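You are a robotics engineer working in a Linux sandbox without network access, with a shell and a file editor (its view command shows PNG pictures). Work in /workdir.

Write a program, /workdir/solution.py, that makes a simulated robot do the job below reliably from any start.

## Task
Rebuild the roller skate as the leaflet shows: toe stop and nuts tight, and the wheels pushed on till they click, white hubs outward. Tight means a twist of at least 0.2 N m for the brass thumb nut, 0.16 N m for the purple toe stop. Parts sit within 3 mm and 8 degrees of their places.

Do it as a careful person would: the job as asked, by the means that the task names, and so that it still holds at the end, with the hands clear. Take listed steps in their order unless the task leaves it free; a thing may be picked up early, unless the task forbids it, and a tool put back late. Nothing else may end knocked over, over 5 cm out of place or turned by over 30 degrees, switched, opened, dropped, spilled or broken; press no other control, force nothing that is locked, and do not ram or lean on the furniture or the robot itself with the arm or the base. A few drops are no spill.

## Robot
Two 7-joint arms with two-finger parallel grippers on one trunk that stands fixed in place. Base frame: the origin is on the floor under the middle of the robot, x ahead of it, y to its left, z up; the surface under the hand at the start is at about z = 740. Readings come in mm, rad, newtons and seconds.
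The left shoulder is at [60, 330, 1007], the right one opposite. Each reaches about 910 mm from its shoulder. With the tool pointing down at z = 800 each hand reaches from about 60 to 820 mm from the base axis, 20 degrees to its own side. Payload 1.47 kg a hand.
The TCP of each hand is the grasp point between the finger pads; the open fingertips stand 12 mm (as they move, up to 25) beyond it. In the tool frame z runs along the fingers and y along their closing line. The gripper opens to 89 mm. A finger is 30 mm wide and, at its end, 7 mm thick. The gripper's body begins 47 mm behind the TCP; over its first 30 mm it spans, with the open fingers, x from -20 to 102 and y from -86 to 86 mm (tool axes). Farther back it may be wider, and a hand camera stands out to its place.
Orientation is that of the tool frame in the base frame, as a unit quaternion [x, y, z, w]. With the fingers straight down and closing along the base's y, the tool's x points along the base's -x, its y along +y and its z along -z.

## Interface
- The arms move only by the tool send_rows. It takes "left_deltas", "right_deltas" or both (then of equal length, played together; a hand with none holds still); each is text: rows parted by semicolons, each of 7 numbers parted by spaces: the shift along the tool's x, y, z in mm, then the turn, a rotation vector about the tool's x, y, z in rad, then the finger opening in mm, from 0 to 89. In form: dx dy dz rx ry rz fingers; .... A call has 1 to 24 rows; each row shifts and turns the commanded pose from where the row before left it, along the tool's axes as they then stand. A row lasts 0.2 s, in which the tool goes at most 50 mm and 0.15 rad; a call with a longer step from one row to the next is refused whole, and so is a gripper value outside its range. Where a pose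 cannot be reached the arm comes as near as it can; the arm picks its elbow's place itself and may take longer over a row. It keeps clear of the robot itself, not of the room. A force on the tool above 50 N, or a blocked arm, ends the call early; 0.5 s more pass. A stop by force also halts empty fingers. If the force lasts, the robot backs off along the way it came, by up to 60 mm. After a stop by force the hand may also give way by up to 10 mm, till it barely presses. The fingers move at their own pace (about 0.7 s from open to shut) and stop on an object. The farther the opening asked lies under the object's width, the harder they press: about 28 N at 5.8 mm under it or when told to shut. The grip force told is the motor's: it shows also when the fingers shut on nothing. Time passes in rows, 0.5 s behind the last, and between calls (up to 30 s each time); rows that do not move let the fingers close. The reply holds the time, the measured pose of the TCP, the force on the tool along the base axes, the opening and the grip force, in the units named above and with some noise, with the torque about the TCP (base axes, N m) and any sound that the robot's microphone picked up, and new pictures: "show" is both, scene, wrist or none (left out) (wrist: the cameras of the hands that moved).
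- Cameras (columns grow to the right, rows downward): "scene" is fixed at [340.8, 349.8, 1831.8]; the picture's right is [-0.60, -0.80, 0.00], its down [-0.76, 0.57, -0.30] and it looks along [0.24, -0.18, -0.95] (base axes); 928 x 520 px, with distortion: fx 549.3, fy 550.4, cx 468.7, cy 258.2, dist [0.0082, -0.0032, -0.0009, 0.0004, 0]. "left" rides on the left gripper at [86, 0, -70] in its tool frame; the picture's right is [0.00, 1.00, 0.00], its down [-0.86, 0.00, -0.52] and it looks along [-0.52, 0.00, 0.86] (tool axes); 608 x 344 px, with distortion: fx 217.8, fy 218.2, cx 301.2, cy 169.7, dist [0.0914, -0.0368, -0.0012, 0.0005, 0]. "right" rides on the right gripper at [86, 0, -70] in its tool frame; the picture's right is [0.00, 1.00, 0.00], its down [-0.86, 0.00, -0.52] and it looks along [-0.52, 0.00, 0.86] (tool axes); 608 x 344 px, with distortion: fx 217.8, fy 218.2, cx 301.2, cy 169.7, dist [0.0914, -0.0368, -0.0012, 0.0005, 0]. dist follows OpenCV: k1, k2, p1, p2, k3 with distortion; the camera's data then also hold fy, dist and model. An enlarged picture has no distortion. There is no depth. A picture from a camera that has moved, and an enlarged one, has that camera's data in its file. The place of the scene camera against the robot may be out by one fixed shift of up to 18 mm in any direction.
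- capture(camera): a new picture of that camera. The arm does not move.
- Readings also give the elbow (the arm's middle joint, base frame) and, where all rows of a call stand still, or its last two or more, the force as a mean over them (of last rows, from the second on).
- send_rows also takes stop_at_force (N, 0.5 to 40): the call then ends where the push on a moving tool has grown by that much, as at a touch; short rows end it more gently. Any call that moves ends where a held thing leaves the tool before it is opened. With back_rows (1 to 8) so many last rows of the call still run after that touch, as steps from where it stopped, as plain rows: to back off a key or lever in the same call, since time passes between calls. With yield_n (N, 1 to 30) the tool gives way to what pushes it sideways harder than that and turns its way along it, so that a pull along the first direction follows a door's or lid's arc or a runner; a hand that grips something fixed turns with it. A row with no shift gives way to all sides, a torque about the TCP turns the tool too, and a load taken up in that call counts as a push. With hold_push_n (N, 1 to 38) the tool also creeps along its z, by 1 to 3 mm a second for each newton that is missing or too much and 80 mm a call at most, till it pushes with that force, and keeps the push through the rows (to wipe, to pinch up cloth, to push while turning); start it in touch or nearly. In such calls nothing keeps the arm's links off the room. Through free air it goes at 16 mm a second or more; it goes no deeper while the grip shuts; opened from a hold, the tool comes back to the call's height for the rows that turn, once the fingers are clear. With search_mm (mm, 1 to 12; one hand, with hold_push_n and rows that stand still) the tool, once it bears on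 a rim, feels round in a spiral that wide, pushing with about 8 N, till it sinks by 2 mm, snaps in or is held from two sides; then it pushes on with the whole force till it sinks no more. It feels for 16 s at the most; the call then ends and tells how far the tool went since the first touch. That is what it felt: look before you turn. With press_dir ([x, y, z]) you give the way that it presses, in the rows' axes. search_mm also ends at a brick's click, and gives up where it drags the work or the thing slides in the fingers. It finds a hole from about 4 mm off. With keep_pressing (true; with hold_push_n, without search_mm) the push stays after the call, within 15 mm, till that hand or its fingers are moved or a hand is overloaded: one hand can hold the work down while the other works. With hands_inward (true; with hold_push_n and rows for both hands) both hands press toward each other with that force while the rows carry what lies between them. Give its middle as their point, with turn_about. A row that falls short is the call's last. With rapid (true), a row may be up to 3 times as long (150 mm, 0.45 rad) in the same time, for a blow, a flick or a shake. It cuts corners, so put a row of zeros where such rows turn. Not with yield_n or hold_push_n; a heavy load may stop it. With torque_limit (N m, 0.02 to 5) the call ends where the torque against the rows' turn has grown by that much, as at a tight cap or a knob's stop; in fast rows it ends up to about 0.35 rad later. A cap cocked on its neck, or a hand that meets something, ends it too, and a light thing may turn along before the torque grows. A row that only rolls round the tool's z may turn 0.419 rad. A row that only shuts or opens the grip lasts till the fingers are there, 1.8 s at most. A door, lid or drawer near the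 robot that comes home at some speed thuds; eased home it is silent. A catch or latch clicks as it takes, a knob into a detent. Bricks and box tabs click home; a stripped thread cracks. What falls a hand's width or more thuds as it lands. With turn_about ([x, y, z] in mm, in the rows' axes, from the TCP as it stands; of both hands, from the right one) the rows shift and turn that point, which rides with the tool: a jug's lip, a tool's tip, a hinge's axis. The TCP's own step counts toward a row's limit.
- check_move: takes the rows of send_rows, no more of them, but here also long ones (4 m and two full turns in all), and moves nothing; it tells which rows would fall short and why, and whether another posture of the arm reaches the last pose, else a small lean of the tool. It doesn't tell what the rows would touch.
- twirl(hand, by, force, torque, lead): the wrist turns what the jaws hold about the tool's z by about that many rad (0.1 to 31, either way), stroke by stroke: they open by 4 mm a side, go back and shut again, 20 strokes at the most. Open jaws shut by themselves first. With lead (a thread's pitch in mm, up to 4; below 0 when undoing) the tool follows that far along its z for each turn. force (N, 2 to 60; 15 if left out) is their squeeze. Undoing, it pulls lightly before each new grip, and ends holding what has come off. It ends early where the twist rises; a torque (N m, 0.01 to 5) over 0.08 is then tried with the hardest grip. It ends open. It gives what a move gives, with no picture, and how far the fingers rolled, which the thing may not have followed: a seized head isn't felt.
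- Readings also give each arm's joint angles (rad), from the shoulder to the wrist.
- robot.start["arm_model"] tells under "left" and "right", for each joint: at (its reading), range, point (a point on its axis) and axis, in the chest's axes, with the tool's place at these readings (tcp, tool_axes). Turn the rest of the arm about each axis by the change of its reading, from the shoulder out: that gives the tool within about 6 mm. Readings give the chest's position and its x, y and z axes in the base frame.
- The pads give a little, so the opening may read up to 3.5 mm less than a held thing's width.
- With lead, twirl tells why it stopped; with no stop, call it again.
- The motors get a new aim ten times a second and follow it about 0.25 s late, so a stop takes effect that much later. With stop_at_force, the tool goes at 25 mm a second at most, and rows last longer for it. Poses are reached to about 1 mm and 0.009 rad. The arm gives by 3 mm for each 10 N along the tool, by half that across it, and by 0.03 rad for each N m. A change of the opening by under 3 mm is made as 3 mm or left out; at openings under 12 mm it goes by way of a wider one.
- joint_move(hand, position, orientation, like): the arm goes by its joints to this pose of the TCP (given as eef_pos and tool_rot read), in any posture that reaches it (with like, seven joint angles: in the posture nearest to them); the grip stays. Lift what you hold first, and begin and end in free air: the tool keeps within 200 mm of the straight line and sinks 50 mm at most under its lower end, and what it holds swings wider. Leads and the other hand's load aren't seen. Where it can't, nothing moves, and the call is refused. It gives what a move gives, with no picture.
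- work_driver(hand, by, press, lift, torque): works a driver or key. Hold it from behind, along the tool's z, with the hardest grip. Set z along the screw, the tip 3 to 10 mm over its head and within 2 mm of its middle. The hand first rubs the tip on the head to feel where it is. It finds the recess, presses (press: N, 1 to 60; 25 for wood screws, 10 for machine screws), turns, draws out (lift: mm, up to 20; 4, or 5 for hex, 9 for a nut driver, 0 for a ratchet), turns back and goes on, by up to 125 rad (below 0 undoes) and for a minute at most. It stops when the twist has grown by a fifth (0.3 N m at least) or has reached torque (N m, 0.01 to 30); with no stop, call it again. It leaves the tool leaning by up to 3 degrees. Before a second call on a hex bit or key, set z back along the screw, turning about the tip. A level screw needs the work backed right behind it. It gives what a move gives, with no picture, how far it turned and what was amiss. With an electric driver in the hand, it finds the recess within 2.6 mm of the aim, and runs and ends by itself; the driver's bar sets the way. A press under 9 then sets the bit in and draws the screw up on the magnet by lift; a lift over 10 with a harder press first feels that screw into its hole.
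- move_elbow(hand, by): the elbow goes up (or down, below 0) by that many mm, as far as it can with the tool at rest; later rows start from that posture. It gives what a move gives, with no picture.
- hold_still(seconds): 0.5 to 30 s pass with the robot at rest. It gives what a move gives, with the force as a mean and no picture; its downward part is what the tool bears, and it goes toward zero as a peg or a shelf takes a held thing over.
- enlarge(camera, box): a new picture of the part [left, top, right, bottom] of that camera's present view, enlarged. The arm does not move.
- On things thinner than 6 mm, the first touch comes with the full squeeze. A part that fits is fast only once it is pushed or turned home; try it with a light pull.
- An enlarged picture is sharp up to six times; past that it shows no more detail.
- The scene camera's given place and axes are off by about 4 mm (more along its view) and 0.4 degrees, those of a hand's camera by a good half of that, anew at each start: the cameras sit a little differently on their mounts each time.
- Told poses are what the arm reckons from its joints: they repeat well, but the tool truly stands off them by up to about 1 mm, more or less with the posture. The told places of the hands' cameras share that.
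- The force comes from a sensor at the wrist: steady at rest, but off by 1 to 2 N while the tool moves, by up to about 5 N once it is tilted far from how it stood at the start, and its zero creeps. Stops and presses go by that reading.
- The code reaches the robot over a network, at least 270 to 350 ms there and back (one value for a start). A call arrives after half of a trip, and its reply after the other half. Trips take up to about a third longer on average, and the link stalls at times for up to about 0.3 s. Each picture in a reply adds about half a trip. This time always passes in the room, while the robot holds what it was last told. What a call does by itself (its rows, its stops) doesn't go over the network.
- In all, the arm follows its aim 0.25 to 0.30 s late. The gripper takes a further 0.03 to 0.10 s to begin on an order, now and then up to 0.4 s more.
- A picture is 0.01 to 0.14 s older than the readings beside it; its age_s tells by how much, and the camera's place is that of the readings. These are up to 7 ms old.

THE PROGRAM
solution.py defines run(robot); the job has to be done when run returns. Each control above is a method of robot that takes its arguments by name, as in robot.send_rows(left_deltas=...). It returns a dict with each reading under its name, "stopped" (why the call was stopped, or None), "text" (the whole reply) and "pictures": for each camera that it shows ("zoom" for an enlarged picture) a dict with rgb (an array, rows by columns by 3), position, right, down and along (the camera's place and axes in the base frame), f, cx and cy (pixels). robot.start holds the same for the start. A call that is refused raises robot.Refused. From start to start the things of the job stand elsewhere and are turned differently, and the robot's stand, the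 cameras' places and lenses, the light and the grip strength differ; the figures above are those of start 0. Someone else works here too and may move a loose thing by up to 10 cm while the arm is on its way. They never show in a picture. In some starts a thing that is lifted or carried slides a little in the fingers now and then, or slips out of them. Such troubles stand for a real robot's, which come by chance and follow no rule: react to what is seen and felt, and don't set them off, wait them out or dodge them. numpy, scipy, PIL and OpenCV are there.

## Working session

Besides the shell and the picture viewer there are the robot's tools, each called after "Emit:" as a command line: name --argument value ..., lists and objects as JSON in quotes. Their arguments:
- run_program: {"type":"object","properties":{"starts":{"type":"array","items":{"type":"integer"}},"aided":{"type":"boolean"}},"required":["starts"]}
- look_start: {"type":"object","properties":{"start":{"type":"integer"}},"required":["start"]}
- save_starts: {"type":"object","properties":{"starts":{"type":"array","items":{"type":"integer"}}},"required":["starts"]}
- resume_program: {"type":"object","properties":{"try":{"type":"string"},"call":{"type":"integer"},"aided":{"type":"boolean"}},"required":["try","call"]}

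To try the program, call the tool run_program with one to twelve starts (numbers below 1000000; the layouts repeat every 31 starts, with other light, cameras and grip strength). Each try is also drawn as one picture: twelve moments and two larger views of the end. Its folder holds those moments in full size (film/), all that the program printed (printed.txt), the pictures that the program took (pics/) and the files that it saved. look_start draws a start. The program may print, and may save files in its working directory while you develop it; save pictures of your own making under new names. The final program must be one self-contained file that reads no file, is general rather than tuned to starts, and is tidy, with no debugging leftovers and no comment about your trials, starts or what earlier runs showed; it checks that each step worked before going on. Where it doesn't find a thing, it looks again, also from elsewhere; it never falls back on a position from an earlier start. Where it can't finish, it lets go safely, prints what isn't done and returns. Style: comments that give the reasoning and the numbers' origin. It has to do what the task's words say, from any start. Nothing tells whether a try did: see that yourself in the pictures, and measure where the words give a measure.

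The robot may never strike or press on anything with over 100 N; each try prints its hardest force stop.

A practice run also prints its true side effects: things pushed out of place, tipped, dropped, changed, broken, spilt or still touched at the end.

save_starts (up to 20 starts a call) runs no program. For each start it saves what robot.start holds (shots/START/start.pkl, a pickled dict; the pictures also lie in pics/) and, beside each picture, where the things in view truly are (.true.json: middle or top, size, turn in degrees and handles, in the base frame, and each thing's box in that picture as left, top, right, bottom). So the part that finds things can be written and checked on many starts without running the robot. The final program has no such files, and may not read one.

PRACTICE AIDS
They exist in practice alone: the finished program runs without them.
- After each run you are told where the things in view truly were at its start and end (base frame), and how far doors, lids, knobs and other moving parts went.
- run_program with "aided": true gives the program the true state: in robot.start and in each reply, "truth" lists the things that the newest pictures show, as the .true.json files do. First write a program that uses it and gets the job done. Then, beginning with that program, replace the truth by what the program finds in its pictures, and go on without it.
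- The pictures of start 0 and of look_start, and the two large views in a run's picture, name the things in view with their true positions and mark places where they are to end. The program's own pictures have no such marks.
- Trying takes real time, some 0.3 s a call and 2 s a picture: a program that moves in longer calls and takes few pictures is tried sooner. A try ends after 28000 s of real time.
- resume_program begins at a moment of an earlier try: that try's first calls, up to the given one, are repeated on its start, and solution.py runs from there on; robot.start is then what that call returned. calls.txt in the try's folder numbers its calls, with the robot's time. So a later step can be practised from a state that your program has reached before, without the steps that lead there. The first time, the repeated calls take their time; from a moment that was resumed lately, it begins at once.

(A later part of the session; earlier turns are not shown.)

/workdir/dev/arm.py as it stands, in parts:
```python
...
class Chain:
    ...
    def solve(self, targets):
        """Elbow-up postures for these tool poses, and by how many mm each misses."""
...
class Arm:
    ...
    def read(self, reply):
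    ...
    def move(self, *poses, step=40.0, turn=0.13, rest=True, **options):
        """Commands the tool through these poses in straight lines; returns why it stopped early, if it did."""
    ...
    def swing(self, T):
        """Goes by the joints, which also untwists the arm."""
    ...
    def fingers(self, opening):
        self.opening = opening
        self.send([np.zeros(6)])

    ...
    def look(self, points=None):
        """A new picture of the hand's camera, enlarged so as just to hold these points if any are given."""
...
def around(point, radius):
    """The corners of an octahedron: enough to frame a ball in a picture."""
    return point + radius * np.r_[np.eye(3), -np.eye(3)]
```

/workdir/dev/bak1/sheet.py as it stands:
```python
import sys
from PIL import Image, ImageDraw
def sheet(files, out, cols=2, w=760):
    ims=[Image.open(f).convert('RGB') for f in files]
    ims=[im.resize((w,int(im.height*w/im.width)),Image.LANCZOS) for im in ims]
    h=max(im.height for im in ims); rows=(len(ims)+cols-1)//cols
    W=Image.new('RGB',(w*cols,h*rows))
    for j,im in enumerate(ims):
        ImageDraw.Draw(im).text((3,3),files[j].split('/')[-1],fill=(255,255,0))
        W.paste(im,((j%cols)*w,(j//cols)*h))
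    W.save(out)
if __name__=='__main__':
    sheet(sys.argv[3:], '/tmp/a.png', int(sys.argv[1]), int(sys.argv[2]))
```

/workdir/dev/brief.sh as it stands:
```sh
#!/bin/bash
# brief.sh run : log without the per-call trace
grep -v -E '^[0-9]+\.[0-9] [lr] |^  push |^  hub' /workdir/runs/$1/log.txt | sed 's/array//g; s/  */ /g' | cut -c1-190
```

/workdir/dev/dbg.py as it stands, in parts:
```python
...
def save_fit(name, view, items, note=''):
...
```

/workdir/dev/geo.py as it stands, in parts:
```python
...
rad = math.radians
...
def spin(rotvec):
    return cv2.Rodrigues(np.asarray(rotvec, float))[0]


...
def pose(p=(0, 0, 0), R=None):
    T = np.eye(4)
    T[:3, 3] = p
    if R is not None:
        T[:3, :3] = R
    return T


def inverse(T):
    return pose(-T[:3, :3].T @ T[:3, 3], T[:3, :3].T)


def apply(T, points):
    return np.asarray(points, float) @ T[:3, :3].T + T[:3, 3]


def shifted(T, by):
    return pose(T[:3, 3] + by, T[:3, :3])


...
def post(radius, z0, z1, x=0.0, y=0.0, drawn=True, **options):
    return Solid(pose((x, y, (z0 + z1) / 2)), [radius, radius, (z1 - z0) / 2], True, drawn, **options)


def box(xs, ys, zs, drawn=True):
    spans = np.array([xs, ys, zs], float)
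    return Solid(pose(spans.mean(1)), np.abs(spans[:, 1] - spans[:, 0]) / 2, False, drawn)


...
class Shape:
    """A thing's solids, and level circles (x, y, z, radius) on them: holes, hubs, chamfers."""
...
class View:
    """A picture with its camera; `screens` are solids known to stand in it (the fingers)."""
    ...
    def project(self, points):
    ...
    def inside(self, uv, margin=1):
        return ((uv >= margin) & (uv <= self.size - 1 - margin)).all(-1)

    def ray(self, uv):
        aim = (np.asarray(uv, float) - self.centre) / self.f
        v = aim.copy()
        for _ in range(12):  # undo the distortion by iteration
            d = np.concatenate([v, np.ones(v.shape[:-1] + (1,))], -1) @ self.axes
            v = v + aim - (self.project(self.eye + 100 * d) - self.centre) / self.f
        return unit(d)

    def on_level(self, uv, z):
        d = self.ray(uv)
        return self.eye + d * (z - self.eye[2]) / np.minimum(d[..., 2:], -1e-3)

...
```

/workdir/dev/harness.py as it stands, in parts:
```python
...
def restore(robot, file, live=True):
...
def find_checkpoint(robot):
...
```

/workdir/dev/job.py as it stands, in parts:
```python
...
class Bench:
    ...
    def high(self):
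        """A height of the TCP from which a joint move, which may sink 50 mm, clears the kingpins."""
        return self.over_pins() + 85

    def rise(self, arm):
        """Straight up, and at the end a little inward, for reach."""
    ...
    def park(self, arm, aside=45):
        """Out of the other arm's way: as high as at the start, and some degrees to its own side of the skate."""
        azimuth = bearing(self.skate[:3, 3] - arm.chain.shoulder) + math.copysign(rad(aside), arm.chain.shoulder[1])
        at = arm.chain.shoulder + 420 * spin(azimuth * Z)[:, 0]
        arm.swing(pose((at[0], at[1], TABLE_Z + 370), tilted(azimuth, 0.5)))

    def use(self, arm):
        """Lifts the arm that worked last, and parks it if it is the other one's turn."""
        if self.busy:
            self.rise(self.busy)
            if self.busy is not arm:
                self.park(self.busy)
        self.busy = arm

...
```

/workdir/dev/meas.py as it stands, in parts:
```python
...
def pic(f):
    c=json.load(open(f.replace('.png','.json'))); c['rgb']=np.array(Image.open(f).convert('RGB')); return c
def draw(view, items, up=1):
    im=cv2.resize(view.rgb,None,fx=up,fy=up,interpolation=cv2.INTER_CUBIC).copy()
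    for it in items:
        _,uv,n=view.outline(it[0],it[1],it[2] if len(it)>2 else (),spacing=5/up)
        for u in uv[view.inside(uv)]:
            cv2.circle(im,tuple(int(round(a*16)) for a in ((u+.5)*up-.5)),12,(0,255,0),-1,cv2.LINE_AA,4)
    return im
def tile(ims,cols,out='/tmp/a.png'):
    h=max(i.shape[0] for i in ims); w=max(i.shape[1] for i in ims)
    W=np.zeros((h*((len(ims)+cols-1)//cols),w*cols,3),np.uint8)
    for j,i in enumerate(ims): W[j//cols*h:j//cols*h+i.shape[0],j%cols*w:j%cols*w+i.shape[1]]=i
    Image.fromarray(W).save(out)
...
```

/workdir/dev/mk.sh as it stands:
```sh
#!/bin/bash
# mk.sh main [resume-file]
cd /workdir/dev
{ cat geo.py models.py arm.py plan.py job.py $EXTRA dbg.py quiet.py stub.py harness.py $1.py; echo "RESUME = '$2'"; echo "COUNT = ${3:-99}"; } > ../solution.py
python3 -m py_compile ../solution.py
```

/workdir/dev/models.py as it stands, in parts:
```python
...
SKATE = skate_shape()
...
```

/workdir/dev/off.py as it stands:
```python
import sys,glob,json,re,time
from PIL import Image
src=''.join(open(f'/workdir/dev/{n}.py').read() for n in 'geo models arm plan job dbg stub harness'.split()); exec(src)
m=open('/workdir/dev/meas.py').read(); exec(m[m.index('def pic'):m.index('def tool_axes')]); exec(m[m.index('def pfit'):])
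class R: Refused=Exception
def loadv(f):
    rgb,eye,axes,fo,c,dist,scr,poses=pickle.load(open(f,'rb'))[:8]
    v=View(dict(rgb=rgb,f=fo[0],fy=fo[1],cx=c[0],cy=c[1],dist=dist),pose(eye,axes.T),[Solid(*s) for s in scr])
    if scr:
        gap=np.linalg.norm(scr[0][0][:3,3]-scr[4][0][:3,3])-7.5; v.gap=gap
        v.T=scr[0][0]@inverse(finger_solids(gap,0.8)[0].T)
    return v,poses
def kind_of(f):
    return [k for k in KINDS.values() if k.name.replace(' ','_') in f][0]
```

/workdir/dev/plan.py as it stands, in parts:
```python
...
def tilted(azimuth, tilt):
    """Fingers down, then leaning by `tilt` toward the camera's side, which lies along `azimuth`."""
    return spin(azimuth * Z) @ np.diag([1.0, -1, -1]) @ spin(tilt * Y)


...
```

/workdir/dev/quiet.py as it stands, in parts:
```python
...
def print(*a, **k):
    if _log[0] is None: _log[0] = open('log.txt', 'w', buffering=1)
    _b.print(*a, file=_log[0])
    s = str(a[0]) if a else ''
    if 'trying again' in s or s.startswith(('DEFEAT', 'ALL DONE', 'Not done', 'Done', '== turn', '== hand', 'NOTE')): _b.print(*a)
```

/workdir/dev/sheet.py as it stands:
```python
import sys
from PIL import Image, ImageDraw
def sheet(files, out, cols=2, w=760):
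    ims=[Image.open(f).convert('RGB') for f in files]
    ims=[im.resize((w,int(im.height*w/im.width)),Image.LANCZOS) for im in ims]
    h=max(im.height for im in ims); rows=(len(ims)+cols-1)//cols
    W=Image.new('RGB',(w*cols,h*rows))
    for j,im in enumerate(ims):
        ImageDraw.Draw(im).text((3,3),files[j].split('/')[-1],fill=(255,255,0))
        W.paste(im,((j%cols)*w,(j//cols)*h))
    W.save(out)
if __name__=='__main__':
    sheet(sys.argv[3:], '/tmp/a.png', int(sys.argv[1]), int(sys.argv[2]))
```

Emit:
resume_program --try "025_start5" --call 433 --aided true

```text
start 5: the program ran to its end; ended at 1447 s after 359 calls; force stops 0; side effects: none; picture: runs/026_start5/film.png
truly, at the start (base frame, mm): steel washer middle [685.0, 360.0, 760.0], turned -101.0 degrees; orange cushion middle [696.0, 414.0, 756.0], turned -101.0 degrees; blue cushion middle [706.0, 468.0, 755.0], turned -101.0 degrees; steel washer middle [717.0, 522.0, 760.0], turned -101.0 degrees; skate truck middle [617.0, 555.0, 773.0], turned -11.0 degrees; steel washer middle [765.0, -25.0, 760.0], turned -86.0 degrees; orange cushion middle [769.0, -80.0, 756.0], turned -86.0 degrees; blue cushion middle [772.0, -135.0, 755.0], turned -86.0 degrees; steel washer middle [776.0, -190.0, 760.0], turned -86.0 degrees; skate truck middle [673.0, -209.0, 773.0], turned 4.0 degrees; pink wheel middle [582.0, 378.0, 780.0], turned -78.0 degrees; pink wheel middle [595.0, 444.0, 780.0], turned -79.0 degrees; brass thumb nut middle [728.0, 579.0, 755.0], turned -101.0 degrees; pink wheel middle [660.0, -29.0, 780.0], turned -109.0 degrees; pink wheel middle [665.0, -96.0, 780.0], turned -109.0 degrees; brass thumb nut middle [779.0, -248.0, 755.0], turned -86.0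 degrees
truly, at the end (base frame, mm): steel washer middle [759.0, 110.0, 946.0], turned -58.0 degrees; orange cushion middle [760.0, 110.0, 921.0], turned -69.0 degrees; blue cushion middle [761.0, 110.0, 938.0], turned -49.0 degrees; steel washer middle [760.0, 110.0, 912.0], turned -91.0 degrees; skate truck middle [663.0, 110.0, 926.0], turned 178.0 degrees; steel washer middle [676.0, 109.0, 912.0], turned -70.0 degrees; orange cushion middle [675.0, 110.0, 921.0], turned -132.0 degrees; blue cushion middle [676.0, 110.0, 938.0], turned -136.0 degrees; steel washer middle [676.0, 110.0, 946.0], turned -46.0 degrees; skate truck middle [773.0, 109.0, 926.0], turned 0.0 degrees; pink wheel middle [582.0, 378.0, 780.0], turned -96.0 degrees; pink wheel middle [595.0, 444.0, 780.0], turned -112.0 degrees; brass thumb nut middle [760.0, 110.0, 954.0], turned -48.0 degrees; pink wheel middle [660.0, -29.0, 780.0], turned -121.0 degrees; pink wheel middle [665.0, -96.0, 780.0], turned -93.0 degrees; brass thumb nut middle [676.0, 110.0, 954.0], turned 27.0 degrees
front brass thumb nut: the fingers closed to 0.0 mm on the brass thumb nut; trying again
```

```bash
cd /workdir/dev; ./brief.sh 026_start5 | grep -v twist | cut -c1-130 | tail -62
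```

```text
== front brass thumb nut: right cost 8.39 from [ 722.45 -197.5 755.95] z [ 0.38 -0.32 -0.87] -> [ 0.17 0.47 -0.87] arc 70
 pick brass thumb nut 0.65 (([ 721.7 , -197.76, 757.23]), ([-0.74, -0.26, 1.29]), ([ 0., 0., -0.]))
 held 0.61 [-0.43 -0.01 0.09] [-0.02 0.1 -0. ] slid 0.64 [-0.33 -0.02 0.68] [-0.33 0.86 -0.03]
 host 0.82 [-0.91 -0.02 -0.71] pin 0.71 [ 0. -0.01 -0. ]
 felt 8.21 [0.23 0.67 8.21]
stroke 2.25 71 (-179.0, [676.0, 110.0, 956.0])
stroke 1.95 71 (109.0, [676.0, 110.0, 956.0])
stroke 1.66 71 (37.0, [676.0, 110.0, 956.0])
stroke 1.36 71 (-35.0, [676.0, 110.0, 956.0])
stroke 1.07 71 (-108.0, [676.0, 110.0, 955.0])
stroke 0.77 71 (-179.0, [676.0, 110.0, 955.0])
stroke 0.47 71 (109.0, [676.0, 110.0, 955.0])
stroke 0.18 68 (40.0, [676.0, 110.0, 954.0])
ROUND 0 (40.0, [676.0, 110.0, 954.0]) 26.4
 S 0 0.186 (38.0, [676.0, 110.0, 954.0]) [-2.4 0.6 0.3] 26.4 [-0.13 0.76 1.74]
 S 1 0.215 (36.0, [676.0, 110.0, 954.0]) [-2.8 -0.1 0. ] 26.4 [-0.64 0.83 1.84]
 S 2 0.169 (35.0, [676.0, 110.0, 954.0]) [-4.8 -1.6 0.9] 26.9 [-0.78 0.83 1.74]
 S 3 0.123 (34.0, [676.0, 110.0, 954.0]) [-6.9 -3.5 1.7] 26.9 [-1.07 0.93 1.94]
 S 4 0.123 (32.0, [676.0, 110.0, 954.0]) [-7.2 -3.6 2.1] 26.9 [-1.15 0.98 2.04]
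 S 5 0.149 (30.0, [676.0, 110.0, 954.0]) [-6.5 -3. 1.6] 26.9 [-1.1 1.14 2.24]
 S 6 -0.028 (30.0, [676.0, 110.0, 954.0]) [-0.2 -0.2 0.5] 0.0 [-1.04 -2.55 7.45]
 S 7 -0.042 (30.0, [676.0, 110.0, 954.0]) [ 0.1 -0.1 0.3] 0.0 [-1.14 -2.65 7.45]
 S 8 -0.033 (30.0, [676.0, 110.0, 954.0]) [-0.1 -0.3 -0.1] 0.0 [-1.25 -2.56 7.66]
 S 9 -0.047 (30.0, [676.0, 110.0, 954.0]) [-0.1 -0.1 0. ] 0.0 [-1.63 -2.62 7.55]
 S 10 -0.063 (30.0, [676.0, 110.0, 954.0]) [-0.2 0. -0.1] 0.0 [-1.45 -2.58 7.55]
 S 11 -0.027 (30.0, [676.0, 110.0, 954.0]) [ 0.1 -0.2 0.5] 0.0 [-1.43 -2.63 7.55]
 S 12 -0.018 (30.0, [676.0, 110.0, 954.0]) [-0.1 -0.4 0.1] 0.0 [-1.35 -2.11 7.55]
 S 13 -0.058 (30.0, [676.0, 110.0, 954.0]) [0. 0.1 0.2] 0.0 [-2.39 -2.11 7.47]
zero -0.05759129044010882 (30.0, [676.0, 110.0, 954.0])
ROUND 1 (30.0, [676.0, 110.0, 954.0]) 26.0
 S 0 0.09 (30.0, [676.0, 110.0, 954.0]) [1.2 0.3 0. ] 25.7 [0.39 0.6 1.55]
 S 1 0.236 (30.0, [676.0, 110.0, 954.0]) [ 0.9 -0.8 0.2] 25.7 [0.31 0.55 1.65]
 S 2 0.316 (29.0, [676.0, 110.0, 954.0]) [ 0.7 -0.5 0.2] 26.0 [0.4 0.49 1.65]
 S 3 0.261 (29.0, [676.0, 110.0, 954.0]) [0. 2.8 0.4] 26.4 [0.81 0.33 1.74]
 S 4 0.256 (28.0, [676.0, 110.0, 954.0]) [2. 2.9 0.4] 26.9 [1.5 0.15 1.75]
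 S 5 0.235 (28.0, [676.0, 110.0, 954.0]) [1.6 3. 0.3] 26.9 [2.02 0.06 1.75]
 S 6 0.231 (28.0, [676.0, 110.0, 954.0]) [1.8 2.2 0.3] 26.9 [ 2.91 -0.62 1.85]
 S 7 -0.008 (28.0, [676.0, 110.0, 954.0]) [1.9 2.6 0.3] 26.9 [ 3.55 -1.23 1.85]
 S 8 -0.003 (28.0, [676.0, 110.0, 954.0]) [3.3 3.4 0.2] 26.4 [ 3.88 -1.78 2.04]
 S 9 0.008 (28.0, [676.0, 110.0, 954.0]) [2.1 1.6 0. ] 26.0 [ 4.37 -2.79 1.85]
 S 10 0.008 (28.0, [676.0, 110.0, 954.0]) [ 2.5 -1.5 1.2] 26.0 [ 4.3 -2.94 1.74]
 S 11 0.1 (28.0, [676.0, 110.0, 954.0]) [ 2.2 -1.4 0.4] 25.7 [ 4.03 -2.86 1.74]
 S 12 0.158 (28.0, [676.0, 110.0, 954.0]) [ 2.9 -1.7 0.4] 25.7 [ 3.88 -2.83 1.75]
 S 13 0.107 (28.0, [676.0, 110.0, 954.0]) [-2.3 0.4 0.1] 26.0 [ 4. -3.15 1.74]
zero -0.0370937731083921 (28.0, [676.0, 110.0, 954.0])
ROUND 2 (28.0, [676.0, 110.0, 954.0]) 26.4
 S 0 -0.026 (28.0, [676.0, 110.0, 954.0]) [2.1 1.6 0.3] 26.0 [0.78 0.69 1.05]
 S 1 0.178 (28.0, [676.0, 110.0, 954.0]) [-2.2 0.3 0.1] 25.7 [0.42 0.72 1.05]
 S 2 0.283 (28.0, [676.0, 110.0, 954.0]) [ 0.3 -1.7 0. ] 26.0 [0.13 0.73 1.15]
 S 3 0.271 (28.0, [676.0, 110.0, 954.0]) [ 1.2 -0.7 0.2] 26.4 [0.8 0.61 1.14]
 S 4 0.288 (27.0, [676.0, 110.0, 954.0]) [1.4 3.2 0.2] 26.9 [1.23 0.15 1.15]
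 S 5 0.263 (27.0, [676.0, 110.0, 954.0]) [1.9 3.3 0.2] 26.9 [ 1.72 -0.16 1.15]
 S 6 0.256 (27.0, [676.0, 110.0, 954.0]) [2.4 3.1 0. ] 26.9 [ 2.92 -0.33 0.94]
 S 7 0.138 (27.0, [676.0, 110.0, 954.0]) [1.7 2.3 0. ] 26.9 [ 3.28 -0.84 1.25]
 S 8 0.054 (27.0, [676.0, 110.0, 954.0]) [3.4 3.4 0. ] 26.4 [ 4.03 -1.93 1.35]
 S 9 0.01 (27.0, [676.0, 110.0, 954.0]) [2.8 3. 0. ] 26.0 [ 4.22 -2.42 1.34]
 S 10 0.096 (27.0, [676.0, 110.0, 954.0]) [2.8 2.9 0. ] 26.0 [ 4.83 -3.21 1.45]
 S 11 0.014 (27.0, [676.0, 110.0, 954.0]) [2.8 0.5 0.1] 25.7 [ 4.92 -3.52 1.44]
 S 12 0.141 (27.0, [676.0, 110.0, 954.0]) [ 1.7 -2.4 0.6] 25.7 [ 4.71 -3.54 1.44]
 S 13 0.122 (27.0, [676.0, 110.0, 954.0]) [ 1. -1.2 0.3] 25.7 [ 4.69 -3.87 1.44]
zero -0.037284795061674536 (27.0, [676.0, 110.0, 954.0])
 seated 0.58 [ 0.32 -0.27 0.14] [ 0.44 -0.72 0. ]
```

```bash
cd /workdir/runs; grep -l -i crack */log.txt */printed.txt; ls 025_start9/pics | tr '\n' ' '; ls 025_start9/film; cd 025_start9; python3 ../../dev/sheet.py 2 900 $(ls f*stray_toe*jpg | tail -1) $(ls f*stray2*jpg | tail -1) $(ls film/* | tail -2)
```

```text
000_left.json 000_left.png 000_right.json 000_right.png 000_scene.json 000_scene.png 004_scene.json 004_scene.png 005_left.json 005_left.png 006_right.json 006_right.png 008_zoom.json 008_zoom.png 011_zoom.json 011_zoom.png 015_left.json 015_left.png 016_zoom.json 016_zoom.png 017_zoom.json 017_zoom.png 020_zoom.json 020_zoom.png 025_zoom.json 025_zoom.png 029_zoom.json 029_zoom.png 030_zoom.json 030_zoom.png 033_zoom.json 033_zoom.png 037_zoom.json 037_zoom.png 046_zoom.json 046_zoom.png 047_zoom.json 047_zoom.png 050_zoom.json 050_zoom.png 00_0s.png
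01_7s.png
02_13s.png
03_19s.png
04_26s.png
05_32s.png
06_44s.png
07_53s.png
08_59s.png
09_65s.png
10_85s.png
11_86s.png
```

View /tmp/a.png

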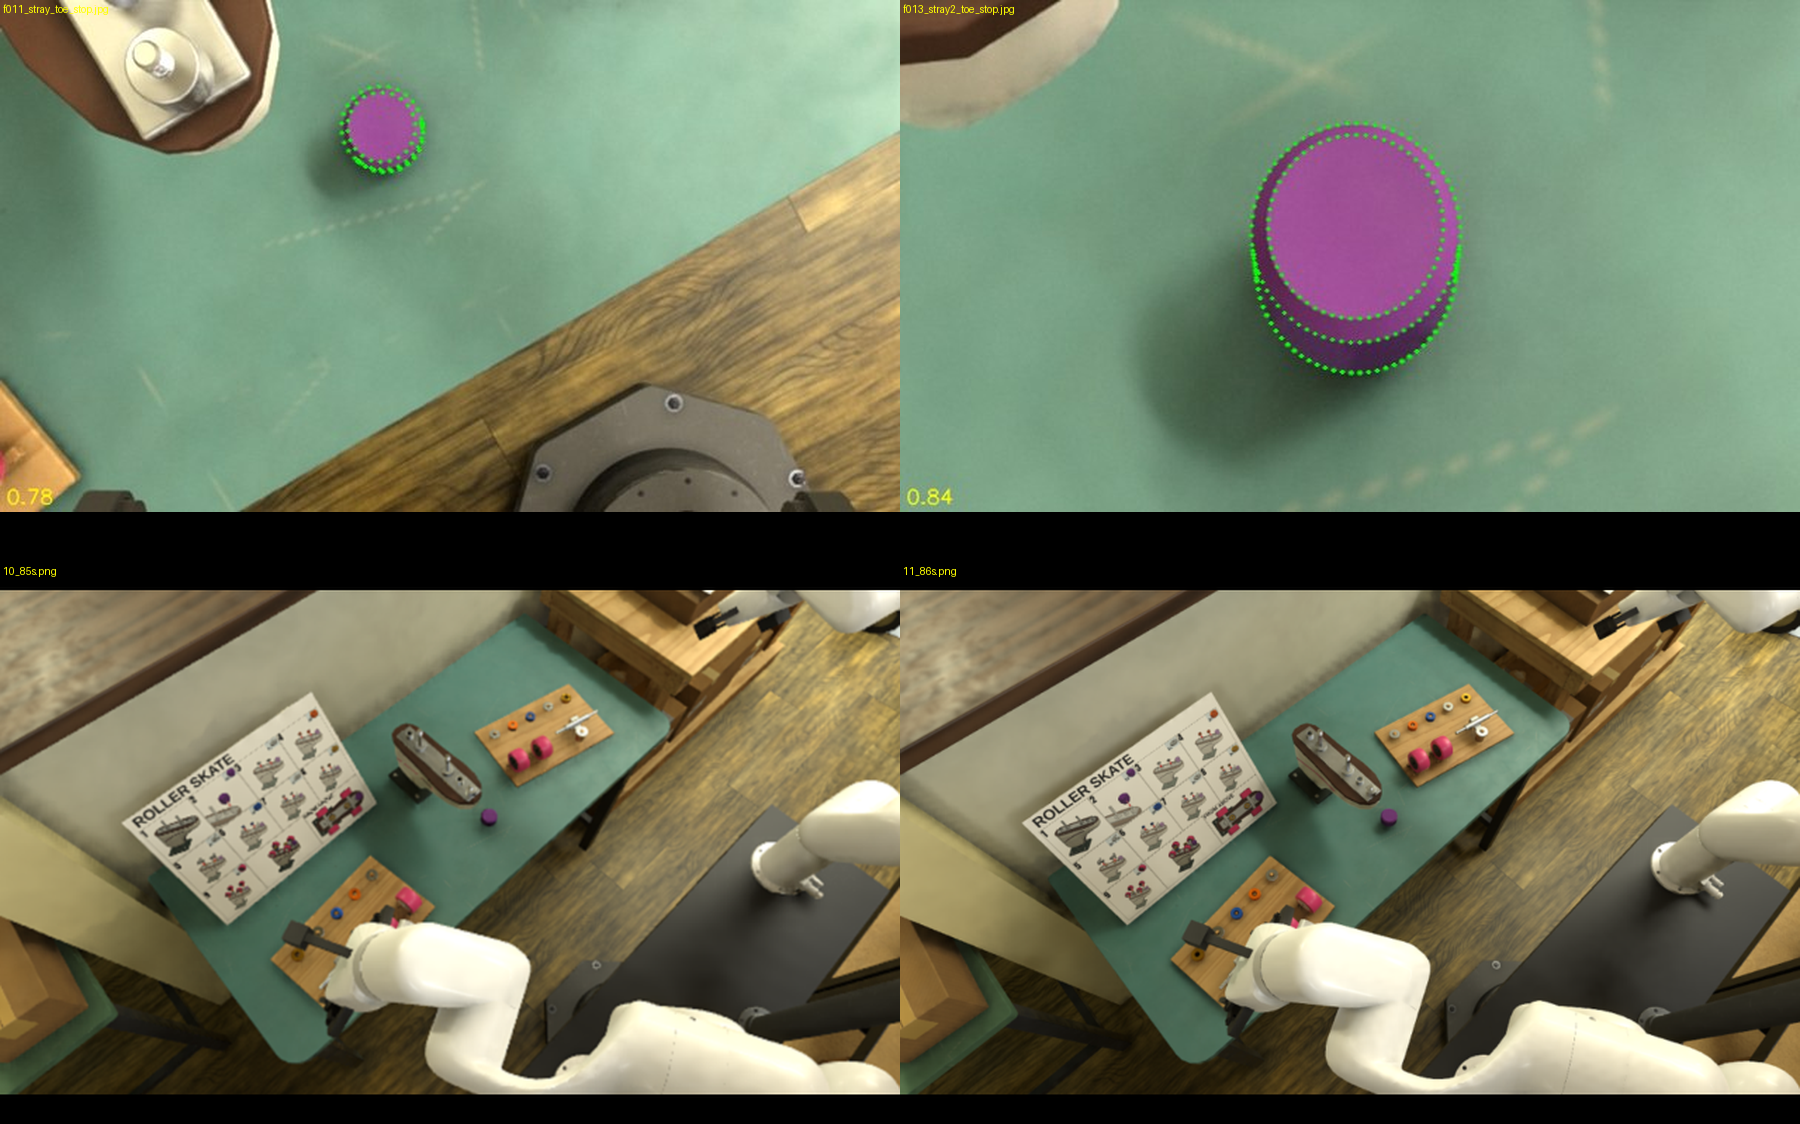

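```bash
cd /workdir/dev; cat > t26.py <<'EOF'
exec(open('/workdir/dev/off.py').read())
job=restore(R(),'/workdir/runs/025_start8/ck102.pkl',live=False); S=job.skate
boot=Shape([post(44,-12,-4,-88),post(36,-12,-4,86),box((-88,86),(-44,44),(-12,-4)),post(46,-55,-12,-88),box((-30, 122), (-46, 46), (-160, -75))])
ims=[]
fs=sorted(glob.glob('/workdir/runs/025_start8/pics/*_left.png')+glob.glob('/workdir/runs/025_start8/pics/*_right.png')+glob.glob('/workdir/runs/025_start[5679]/pics/00[056]_[lr]*.png'))
for f in fs:
    v=View(pic(f)); uv=v.project(apply(S,[(-130,0,0),(120,0,0),(0,0,-160)]))
    if not v.inside(uv,5).all(): continue
    d=inverse(S)@np.r_[v.eye,1]; print(f[14:],d[:3])
    im=draw(v,[(boot,S)],4); lo=(uv.min(0)*4-110).astype(int).clip(0); hi=(uv.max(0)*4+110).astype(int)
    im=im[lo[1]:hi[1],lo[0]:hi[0]]; sc=440/max(im.shape[:2]); ims.append(cv2.resize(im,None,fx=sc,fy=sc,interpolation=cv2.INTER_AREA))
tile(ims[:12],4)
EOF
python3 t26.py
```

```text
025_start5/pics/000_left.png [-510.8   547.19  287.78]
025_start6/pics/000_left.png [-446.2    49.63  340.74]
025_start7/pics/000_left.png [-435.92  170.19  269.74]
025_start7/pics/000_right.png [-426.08 -208.07  294.62]
025_start8/pics/000_left.png [-481.57  112.49  356.59]
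025_start8/pics/000_right.png [-426.82 -209.21  327.22]
025_start9/pics/000_left.png [-477.26  105.47  347.51]
```

View /tmp/a.png

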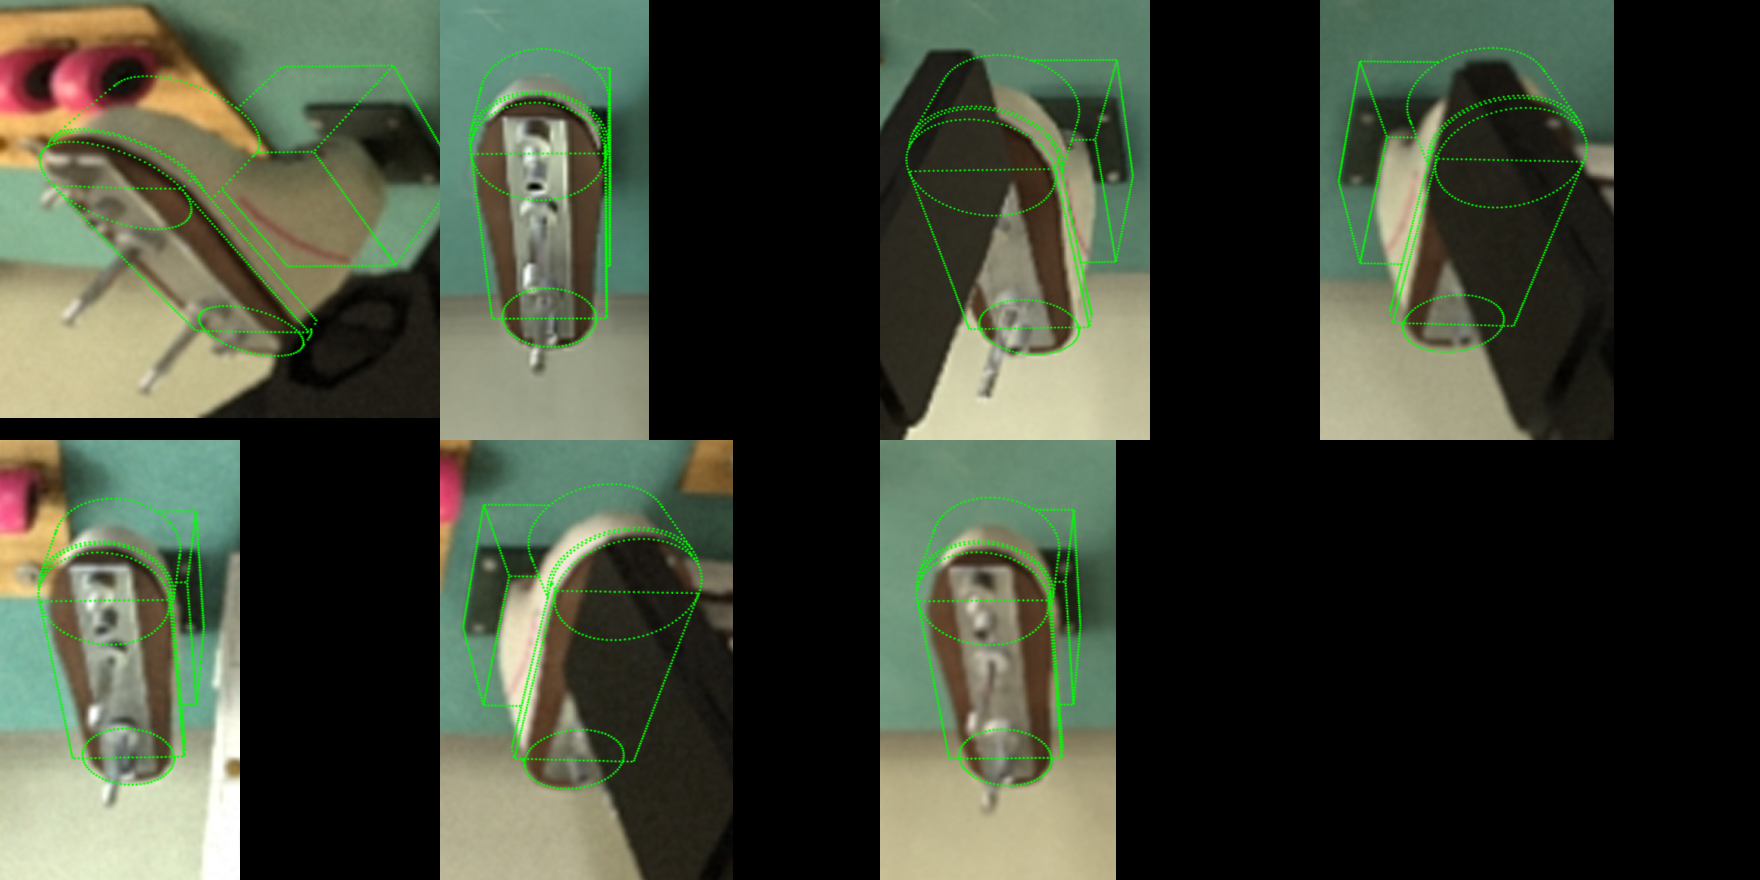

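```bash
cd /workdir/dev; cat > e13.py <<'EOF'

def run(robot):
    job = restore(robot, find_checkpoint(robot))
    L, Rt = job.arms
    job.use(L)
    S = job.skate
    for az, p in ((-math.pi / 2 + 0.5, (-90, 210, 20)), (-0.1, (-300, 20, 0))):
        R = tilted(az, rad(75))
        T = pose(apply(S, p), R)
        L.swing(shifted(T, (job.high() - T[2, 3]) * Z)); L.move(shifted(T, -20 * Z))
        v = L.look(around(apply(S, (0, 0, -60)), 150)); save_fit('side', v, [(SKATE, S)])
        job.rise(L)
    job.park(L)
    # truck-like handover: axle along x, hands facing along y
    P = np.array([560, 40, 1060.])
    RL = np.c_[Z, np.cross(-Y, Z), -Y]; RR = np.c_[-Z, np.cross(Y, -Z), Y]
    for name, RL, RR, off in (('facing', tilted(-1.0, rad(80)), None, 55), ('near', tilted(-1.0, rad(80)), None, 40), ('cross', tilted(-1.0, rad(80)), 1, 0)):
        TL = pose(P, RL)
        flip = spin(math.pi * Y) if RR is None else spin(math.pi * Y) @ spin(math.pi / 2 * Z)
        TR = TL @ pose((-off, 0, 18 if RR is None else 30), flip)
        print('NOTE', name, L.chain.solve(TL[None])[1], Rt.chain.solve(TR[None])[1])
        L.swing(TL); L.fingers(14 if RR is None else 38)
        Rt.opening = 34 if RR is None else 58
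        Rt.swing(TR @ pose((0, 0, -110)))
        st = Rt.move(TR, step=8, stop_at_force=6)
        print('NOTE', st, (inverse(TR) @ Rt.T)[:3, 3], Rt.force)
        Rt.fingers(14 if RR is None else 38)
        print('NOTE', Rt.gap, Rt.force, L.force)
        save_fit('hand', Rt.look(), [])
        Rt.fingers(60); Rt.move(TR @ pose((0, 0, -110)))
EOF
./mk.sh e13
```

```text
(no output)
```

Emit:
resume_program --try "025_start9" --call 26

```text
start 9: the program ran to its end; ended at 122 s after 35 calls; force stops 0; side effects: none; picture: runs/027_start9/film.png
truly, at the start (base frame, mm): steel washer middle [661.0, 350.0, 760.0], turned -82.0 degrees; orange cushion middle [653.0, 404.0, 756.0], turned -82.0 degrees; blue cushion middle [646.0, 459.0, 755.0], turned -82.0 degrees; steel washer middle [638.0, 513.0, 760.0], turned -82.0 degrees; skate truck middle [533.0, 512.0, 773.0], turned 8.0 degrees; steel washer middle [746.0, -113.0, 760.0], turned -101.0 degrees; orange cushion middle [735.0, -167.0, 756.0], turned -101.0 degrees; blue cushion middle [725.0, -221.0, 755.0], turned -101.0 degrees; steel washer middle [714.0, -275.0, 760.0], turned -101.0 degrees; skate truck middle [610.0, -268.0, 773.0], turned -11.0 degrees; pink wheel middle [557.0, 332.0, 780.0], turned -59.0 degrees; pink wheel middle [548.0, 400.0, 780.0], turned -59.0 degrees; brass thumb nut middle [630.0, 571.0, 755.0], turned -82.0 degrees; pink wheel middle [643.0, -90.0, 780.0], turned -124.0 degrees; pink wheel middle [630.0, -157.0, 780.0], turned -124.0 degrees; brass thumb nut middle [703.0, -332.0, 755.0], turned -101.0 degrees
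truly, at the end (base frame, mm): steel washer middle [661.0, 350.0, 760.0], turned -82.0 degrees; orange cushion middle [653.0, 404.0, 756.0], turned -82.0 degrees; blue cushion middle [646.0, 459.0, 755.0], turned -82.0 degrees; steel washer middle [638.0, 513.0, 760.0], turned -82.0 degrees; skate truck middle [533.0, 512.0, 773.0], turned 8.0 degrees; steel washer middle [746.0, -113.0, 760.0], turned -101.0 degrees; orange cushion middle [735.0, -167.0, 756.0], turned -101.0 degrees; blue cushion middle [725.0, -221.0, 755.0], turned -101.0 degrees; steel washer middle [714.0, -275.0, 760.0], turned -101.0 degrees; skate truck middle [610.0, -268.0, 773.0], turned -11.0 degrees; pink wheel middle [557.0, 332.0, 780.0], turned -59.0 degrees; pink wheel middle [548.0, 400.0, 780.0], turned -59.0 degrees; brass thumb nut middle [630.0, 571.0, 755.0], turned -82.0 degrees; pink wheel middle [643.0, -90.0, 780.0], turned -124.0 degrees; pink wheel middle [630.0, -157.0, 780.0], turned -124.0 degrees; brass thumb nut middle [703.0, -332.0, 755.0], turned -101.0 degrees
NOTE facing [0.] [0.]
NOTE None [ 0.13 -0.17  0.09] [ 0.  -1.6  0.8]
NOTE 13.9 [ 0.  -1.1  0.4] [ 0.8 -0.4  2.3]
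NOTE near [0.] [0.]
NOTE None [0.22 0.01 0.18] [ 0.1 -1.1  0.5]
NOTE 13.9 [ 0.1 -1.1  0.5] [ 0.9 -0.1  2.1]
NOTE cross [0.] [61.18]
NOTE None [ 0.35  0.12 -0.04] [ 0.  -1.1  0.4]
NOTE 37.7 [-0.1 -1.1  0.5] [ 1.  -0.4  2. ]
```

```bash
cd /workdir/runs/027_start9; cut -c1-330 log.txt | tail -22; python3 ../../dev/sheet.py 2 900 f*side* f*hand*
```

```text
90.2 r fingers p[ 564.8   33.1 1002.7] F[ 0.  -1.2  0.6] M[-0.14 -0.01 -0.18] g59.8 q-0.2 1.1 0.7 1.2 1.0 1.6 1.1
92.1 r move p[623.  -58.5 983.7] F[ 0.  -1.   0.5] M[-0.11 -0.01 -0.17] g59.8 q-0.2 1.3 0.7 0.8 0.9 1.9 1.2
NOTE near [0.] [0.]
93.4 l swing<_run_code p[ 560.1   40.4 1059.4] F[ 1.  -0.1  2.1] M[ 0.2   0.22 -0.16] g13.6 q0.3 -0.1 0.1 2.3 2.1 0.8 -2.4
94.4 l fingers p[ 560.1   40.4 1059.4] F[ 0.9 -0.1  2.1] M[ 0.2   0.22 -0.15] g13.6 q0.3 -0.1 0.1 2.3 2.1 0.8 -2.4
95.5 r swing<_run_code p[624.  -60.4 998.5] F[ 0.2 -1.   0.6] M[-0.13 -0.01 -0.14] g59.8 q-0.2 1.3 0.7 0.8 0.9 1.9 1.3
100.8 r move p[ 565.7   31.1 1017.3] F[ 0.1 -1.1  0.5] M[-0.13 -0.01 -0.17] g34.0 q-0.2 1.1 0.7 1.2 1.0 1.6 1.1
NOTE None [0.22 0.01 0.18] [ 0.1 -1.1  0.5]
102.2 r fingers p[ 565.9   30.8 1017.3] F[ 0.1 -1.1  0.5] M[-0.12 -0.01 -0.16] g13.9 q-0.2 1.1 0.7 1.2 1.0 1.6 1.1
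NOTE 13.9 [ 0.1 -1.1  0.5] [ 0.9 -0.1  2.1]
104.1 r fingers p[ 565.9   30.8 1017.3] F[ 0.  -1.1  0.5] M[-0.13 -0.01 -0.17] g59.5 q-0.2 1.1 0.7 1.2 1.0 1.6 1.1
106.0 r move p[624.6 -60.4 998.6] F[ 0.1 -1.   0.5] M[-0.11  0.   -0.17] g59.5 q-0.2 1.3 0.7 0.8 0.9 1.9 1.3
NOTE cross [0.] [61.18]
107.2 l swing<_run_code p[ 560.    40.2 1059.4] F[ 1.1 -0.4  2. ] M[ 0.2   0.22 -0.15] g13.6 q0.3 -0.1 0.1 2.3 2.1 0.8 -2.4
108.5 l fingers p[ 560.    40.2 1059.4] F[ 1.  -0.4  2. ] M[ 0.2   0.22 -0.14] g37.7 q0.3 -0.1 0.1 2.3 2.1 0.8 -2.4
111.4 r swing<_run_code p[ 634.5  -75.4 1035.6] F[ 0.  -1.   0.7] M[-0.14 -0.01 -0.17] g59.5 q-0.2 1.3 0.7 0.6 1.0 1.9 2.9
116.8 r move p[ 575.7   14.9 1054.9] F[ 0.  -1.1  0.4] M[-0.1   0.   -0.17] g59.5 q-0.2 1.0 0.8 1.2 1.0 1.7 2.7
NOTE None [ 0.35  0.12 -0.04] [ 0.  -1.1  0.4]
118.2 r fingers p[ 575.8   14.8 1054.7] F[-0.1 -1.1  0.5] M[-0.13 -0.01 -0.18] g37.7 q-0.2 1.0 0.8 1.2 1.0 1.7 2.7
NOTE 37.7 [-0.1 -1.1  0.5] [ 1.  -0.4  2. ]
120.4 r fingers p[ 575.8   14.8 1054.7] F[ 0.  -1.   0.4] M[-0.11  0.   -0.17] g59.5 q-0.2 1.0 0.8 1.2 1.0 1.7 2.7
122.3 r move p[ 634.9  -76.3 1035.2] F[ 0.  -1.   0.4] M[-0.1   0.   -0.17] g59.5 q-0.2 1.3 0.7 0.6 0.9 1.9 2.9
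```

View /tmp/a.png

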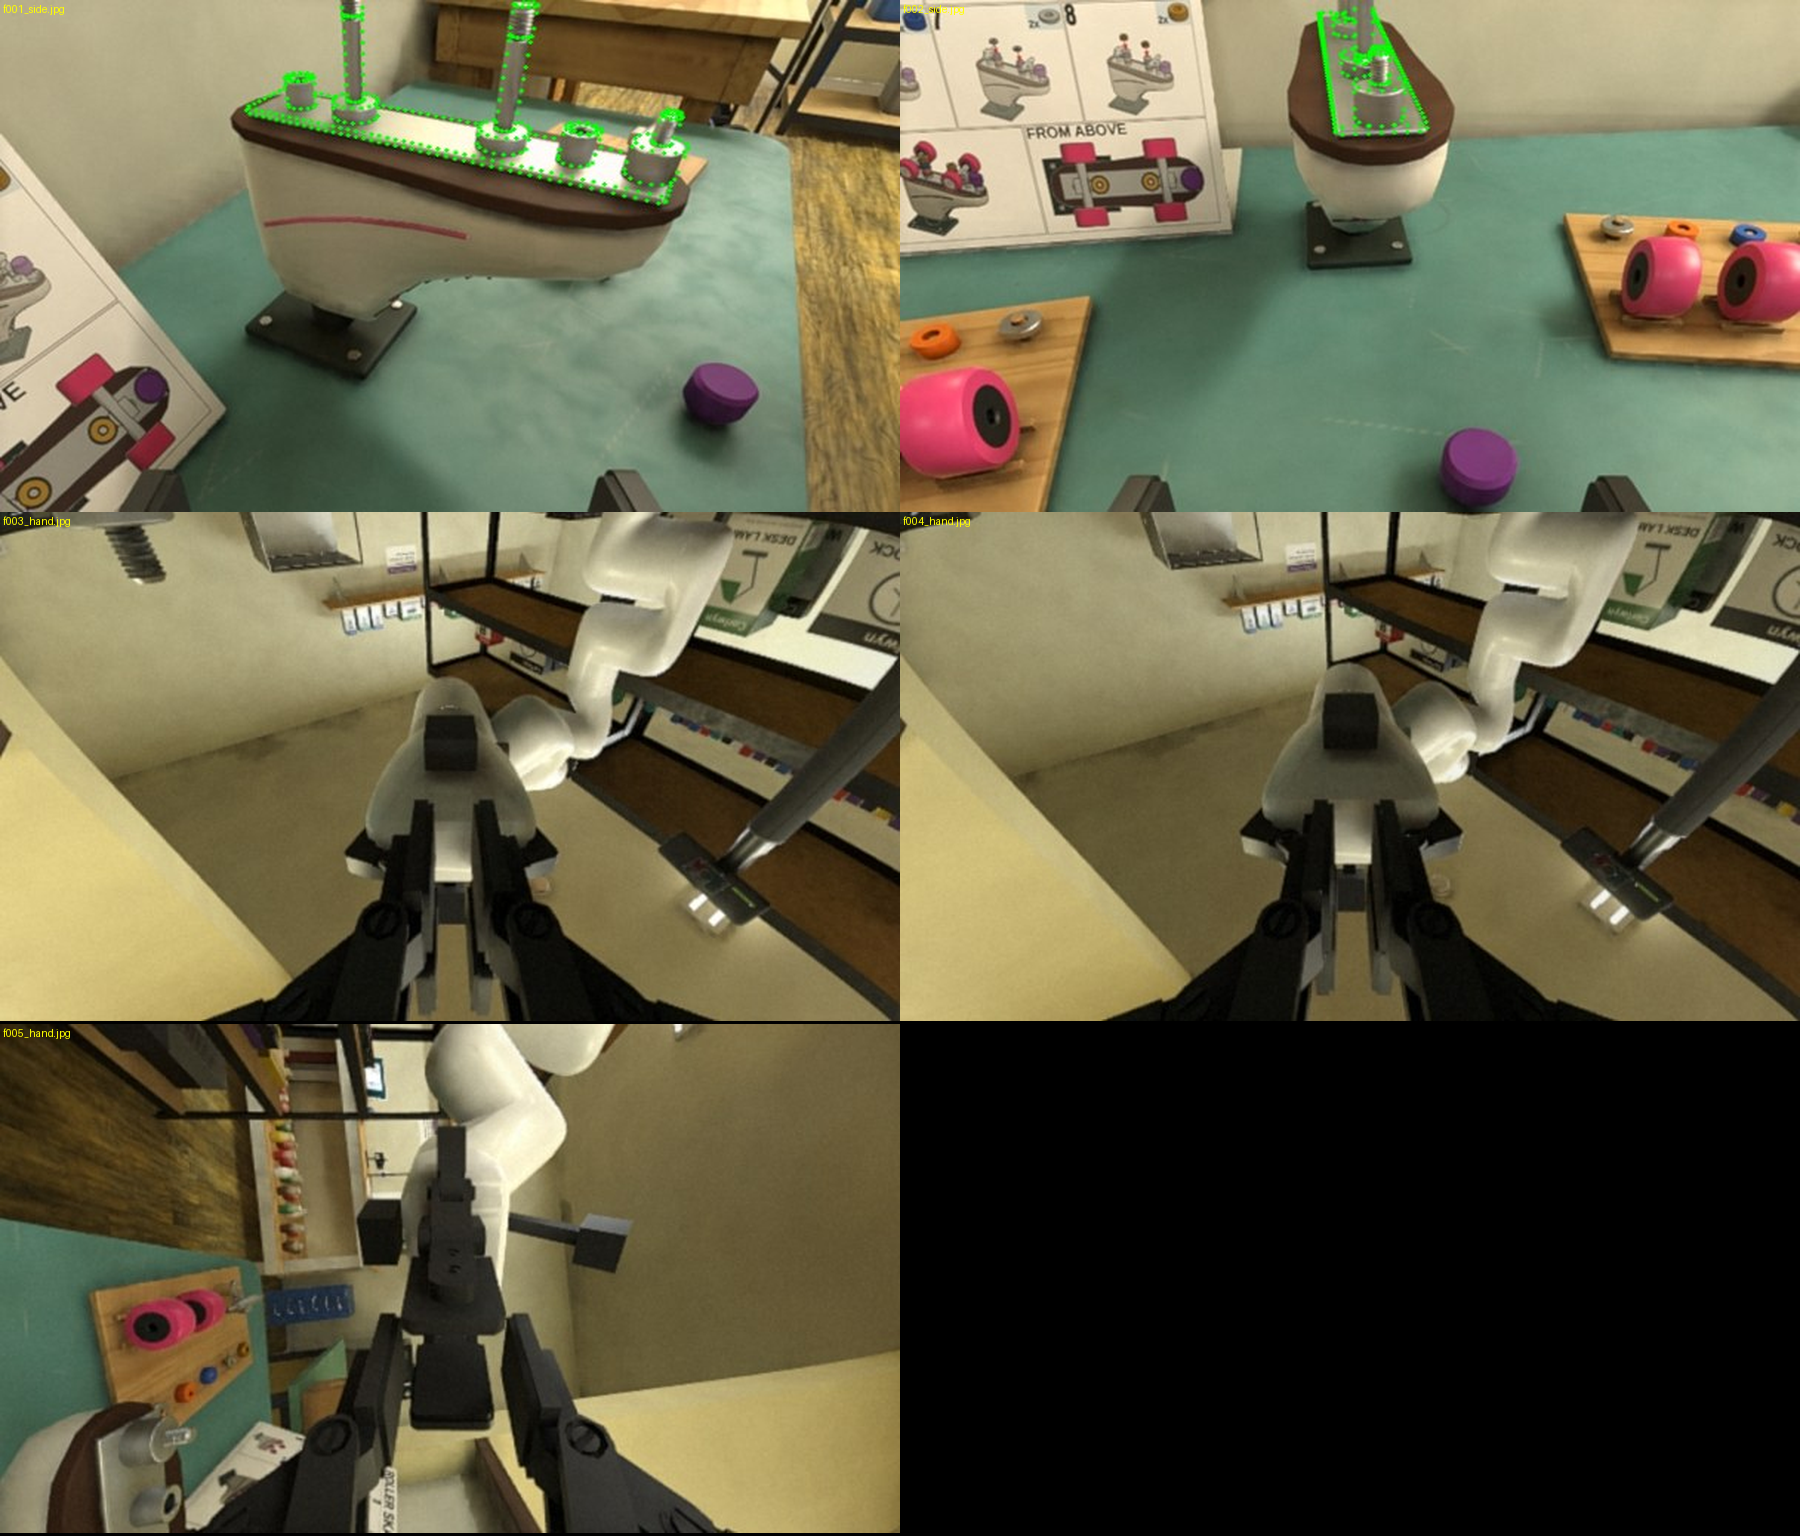

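```bash
cd /workdir/dev; cat > t26.py <<'EOF'
exec(open('/workdir/dev/off.py').read())
V=[loadv(f) for f in sorted(glob.glob('/workdir/runs/027_start9/v*side*'))]; S=V[0][1][0]; v=V[0][0]; I=inverse(S)
k=608/900
for p in [(670,235),(640,268),(600,280),(480,277),(420,290),(370,318),(290,295),(255,180),(240,135)]:
    d=I[:3,:3]@v.ray(np.array(p)*k); e=apply(I,v.eye); print(p,e-d*e[1]/d[1])
for p in [(247,330),(360,375),(416,310)]: print(p,apply(I,v.on_level(np.array(p)*k,746)))
boot=Shape([post(44,-40,-4,-88),post(33,-60,-4,-72),box((-88,85),(-45,45),(-45,-4)),box((-72,85),(-36,36),(-72,-45)),post(40,-128,-4,78),box((0,78),(-40,40),(-115,-45)),post(17,-160,-128,70),box((25,115),(-50,50),(-162,-154))])
tile([draw(v,[(boot,S)],1.5) for v,_ in V],2)
EOF
python3 t26.py
```

```text
(670, 235) [-130.16    0.    -25.71]
(640, 268) [-124.01    0.    -46.38]
(600, 280) [-108.16    0.    -59.27]
(480, 277) [-42.93   0.   -79.55]
(420, 290) [  -3.95   -0.   -103.39]
(370, 318) [  35.27   -0.   -143.67]
(290, 295) [ 110.01    0.   -149.38]
(255, 180) [124.33  -0.   -55.91]
(240, 135) [129.93  -0.   -26.98]
(247, 330) [ 119.35   45.2  -155.99]
(360, 375) [  18.42   44.9  -156.03]
(416, 310) [  14.77  -39.03 -156.05]
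```

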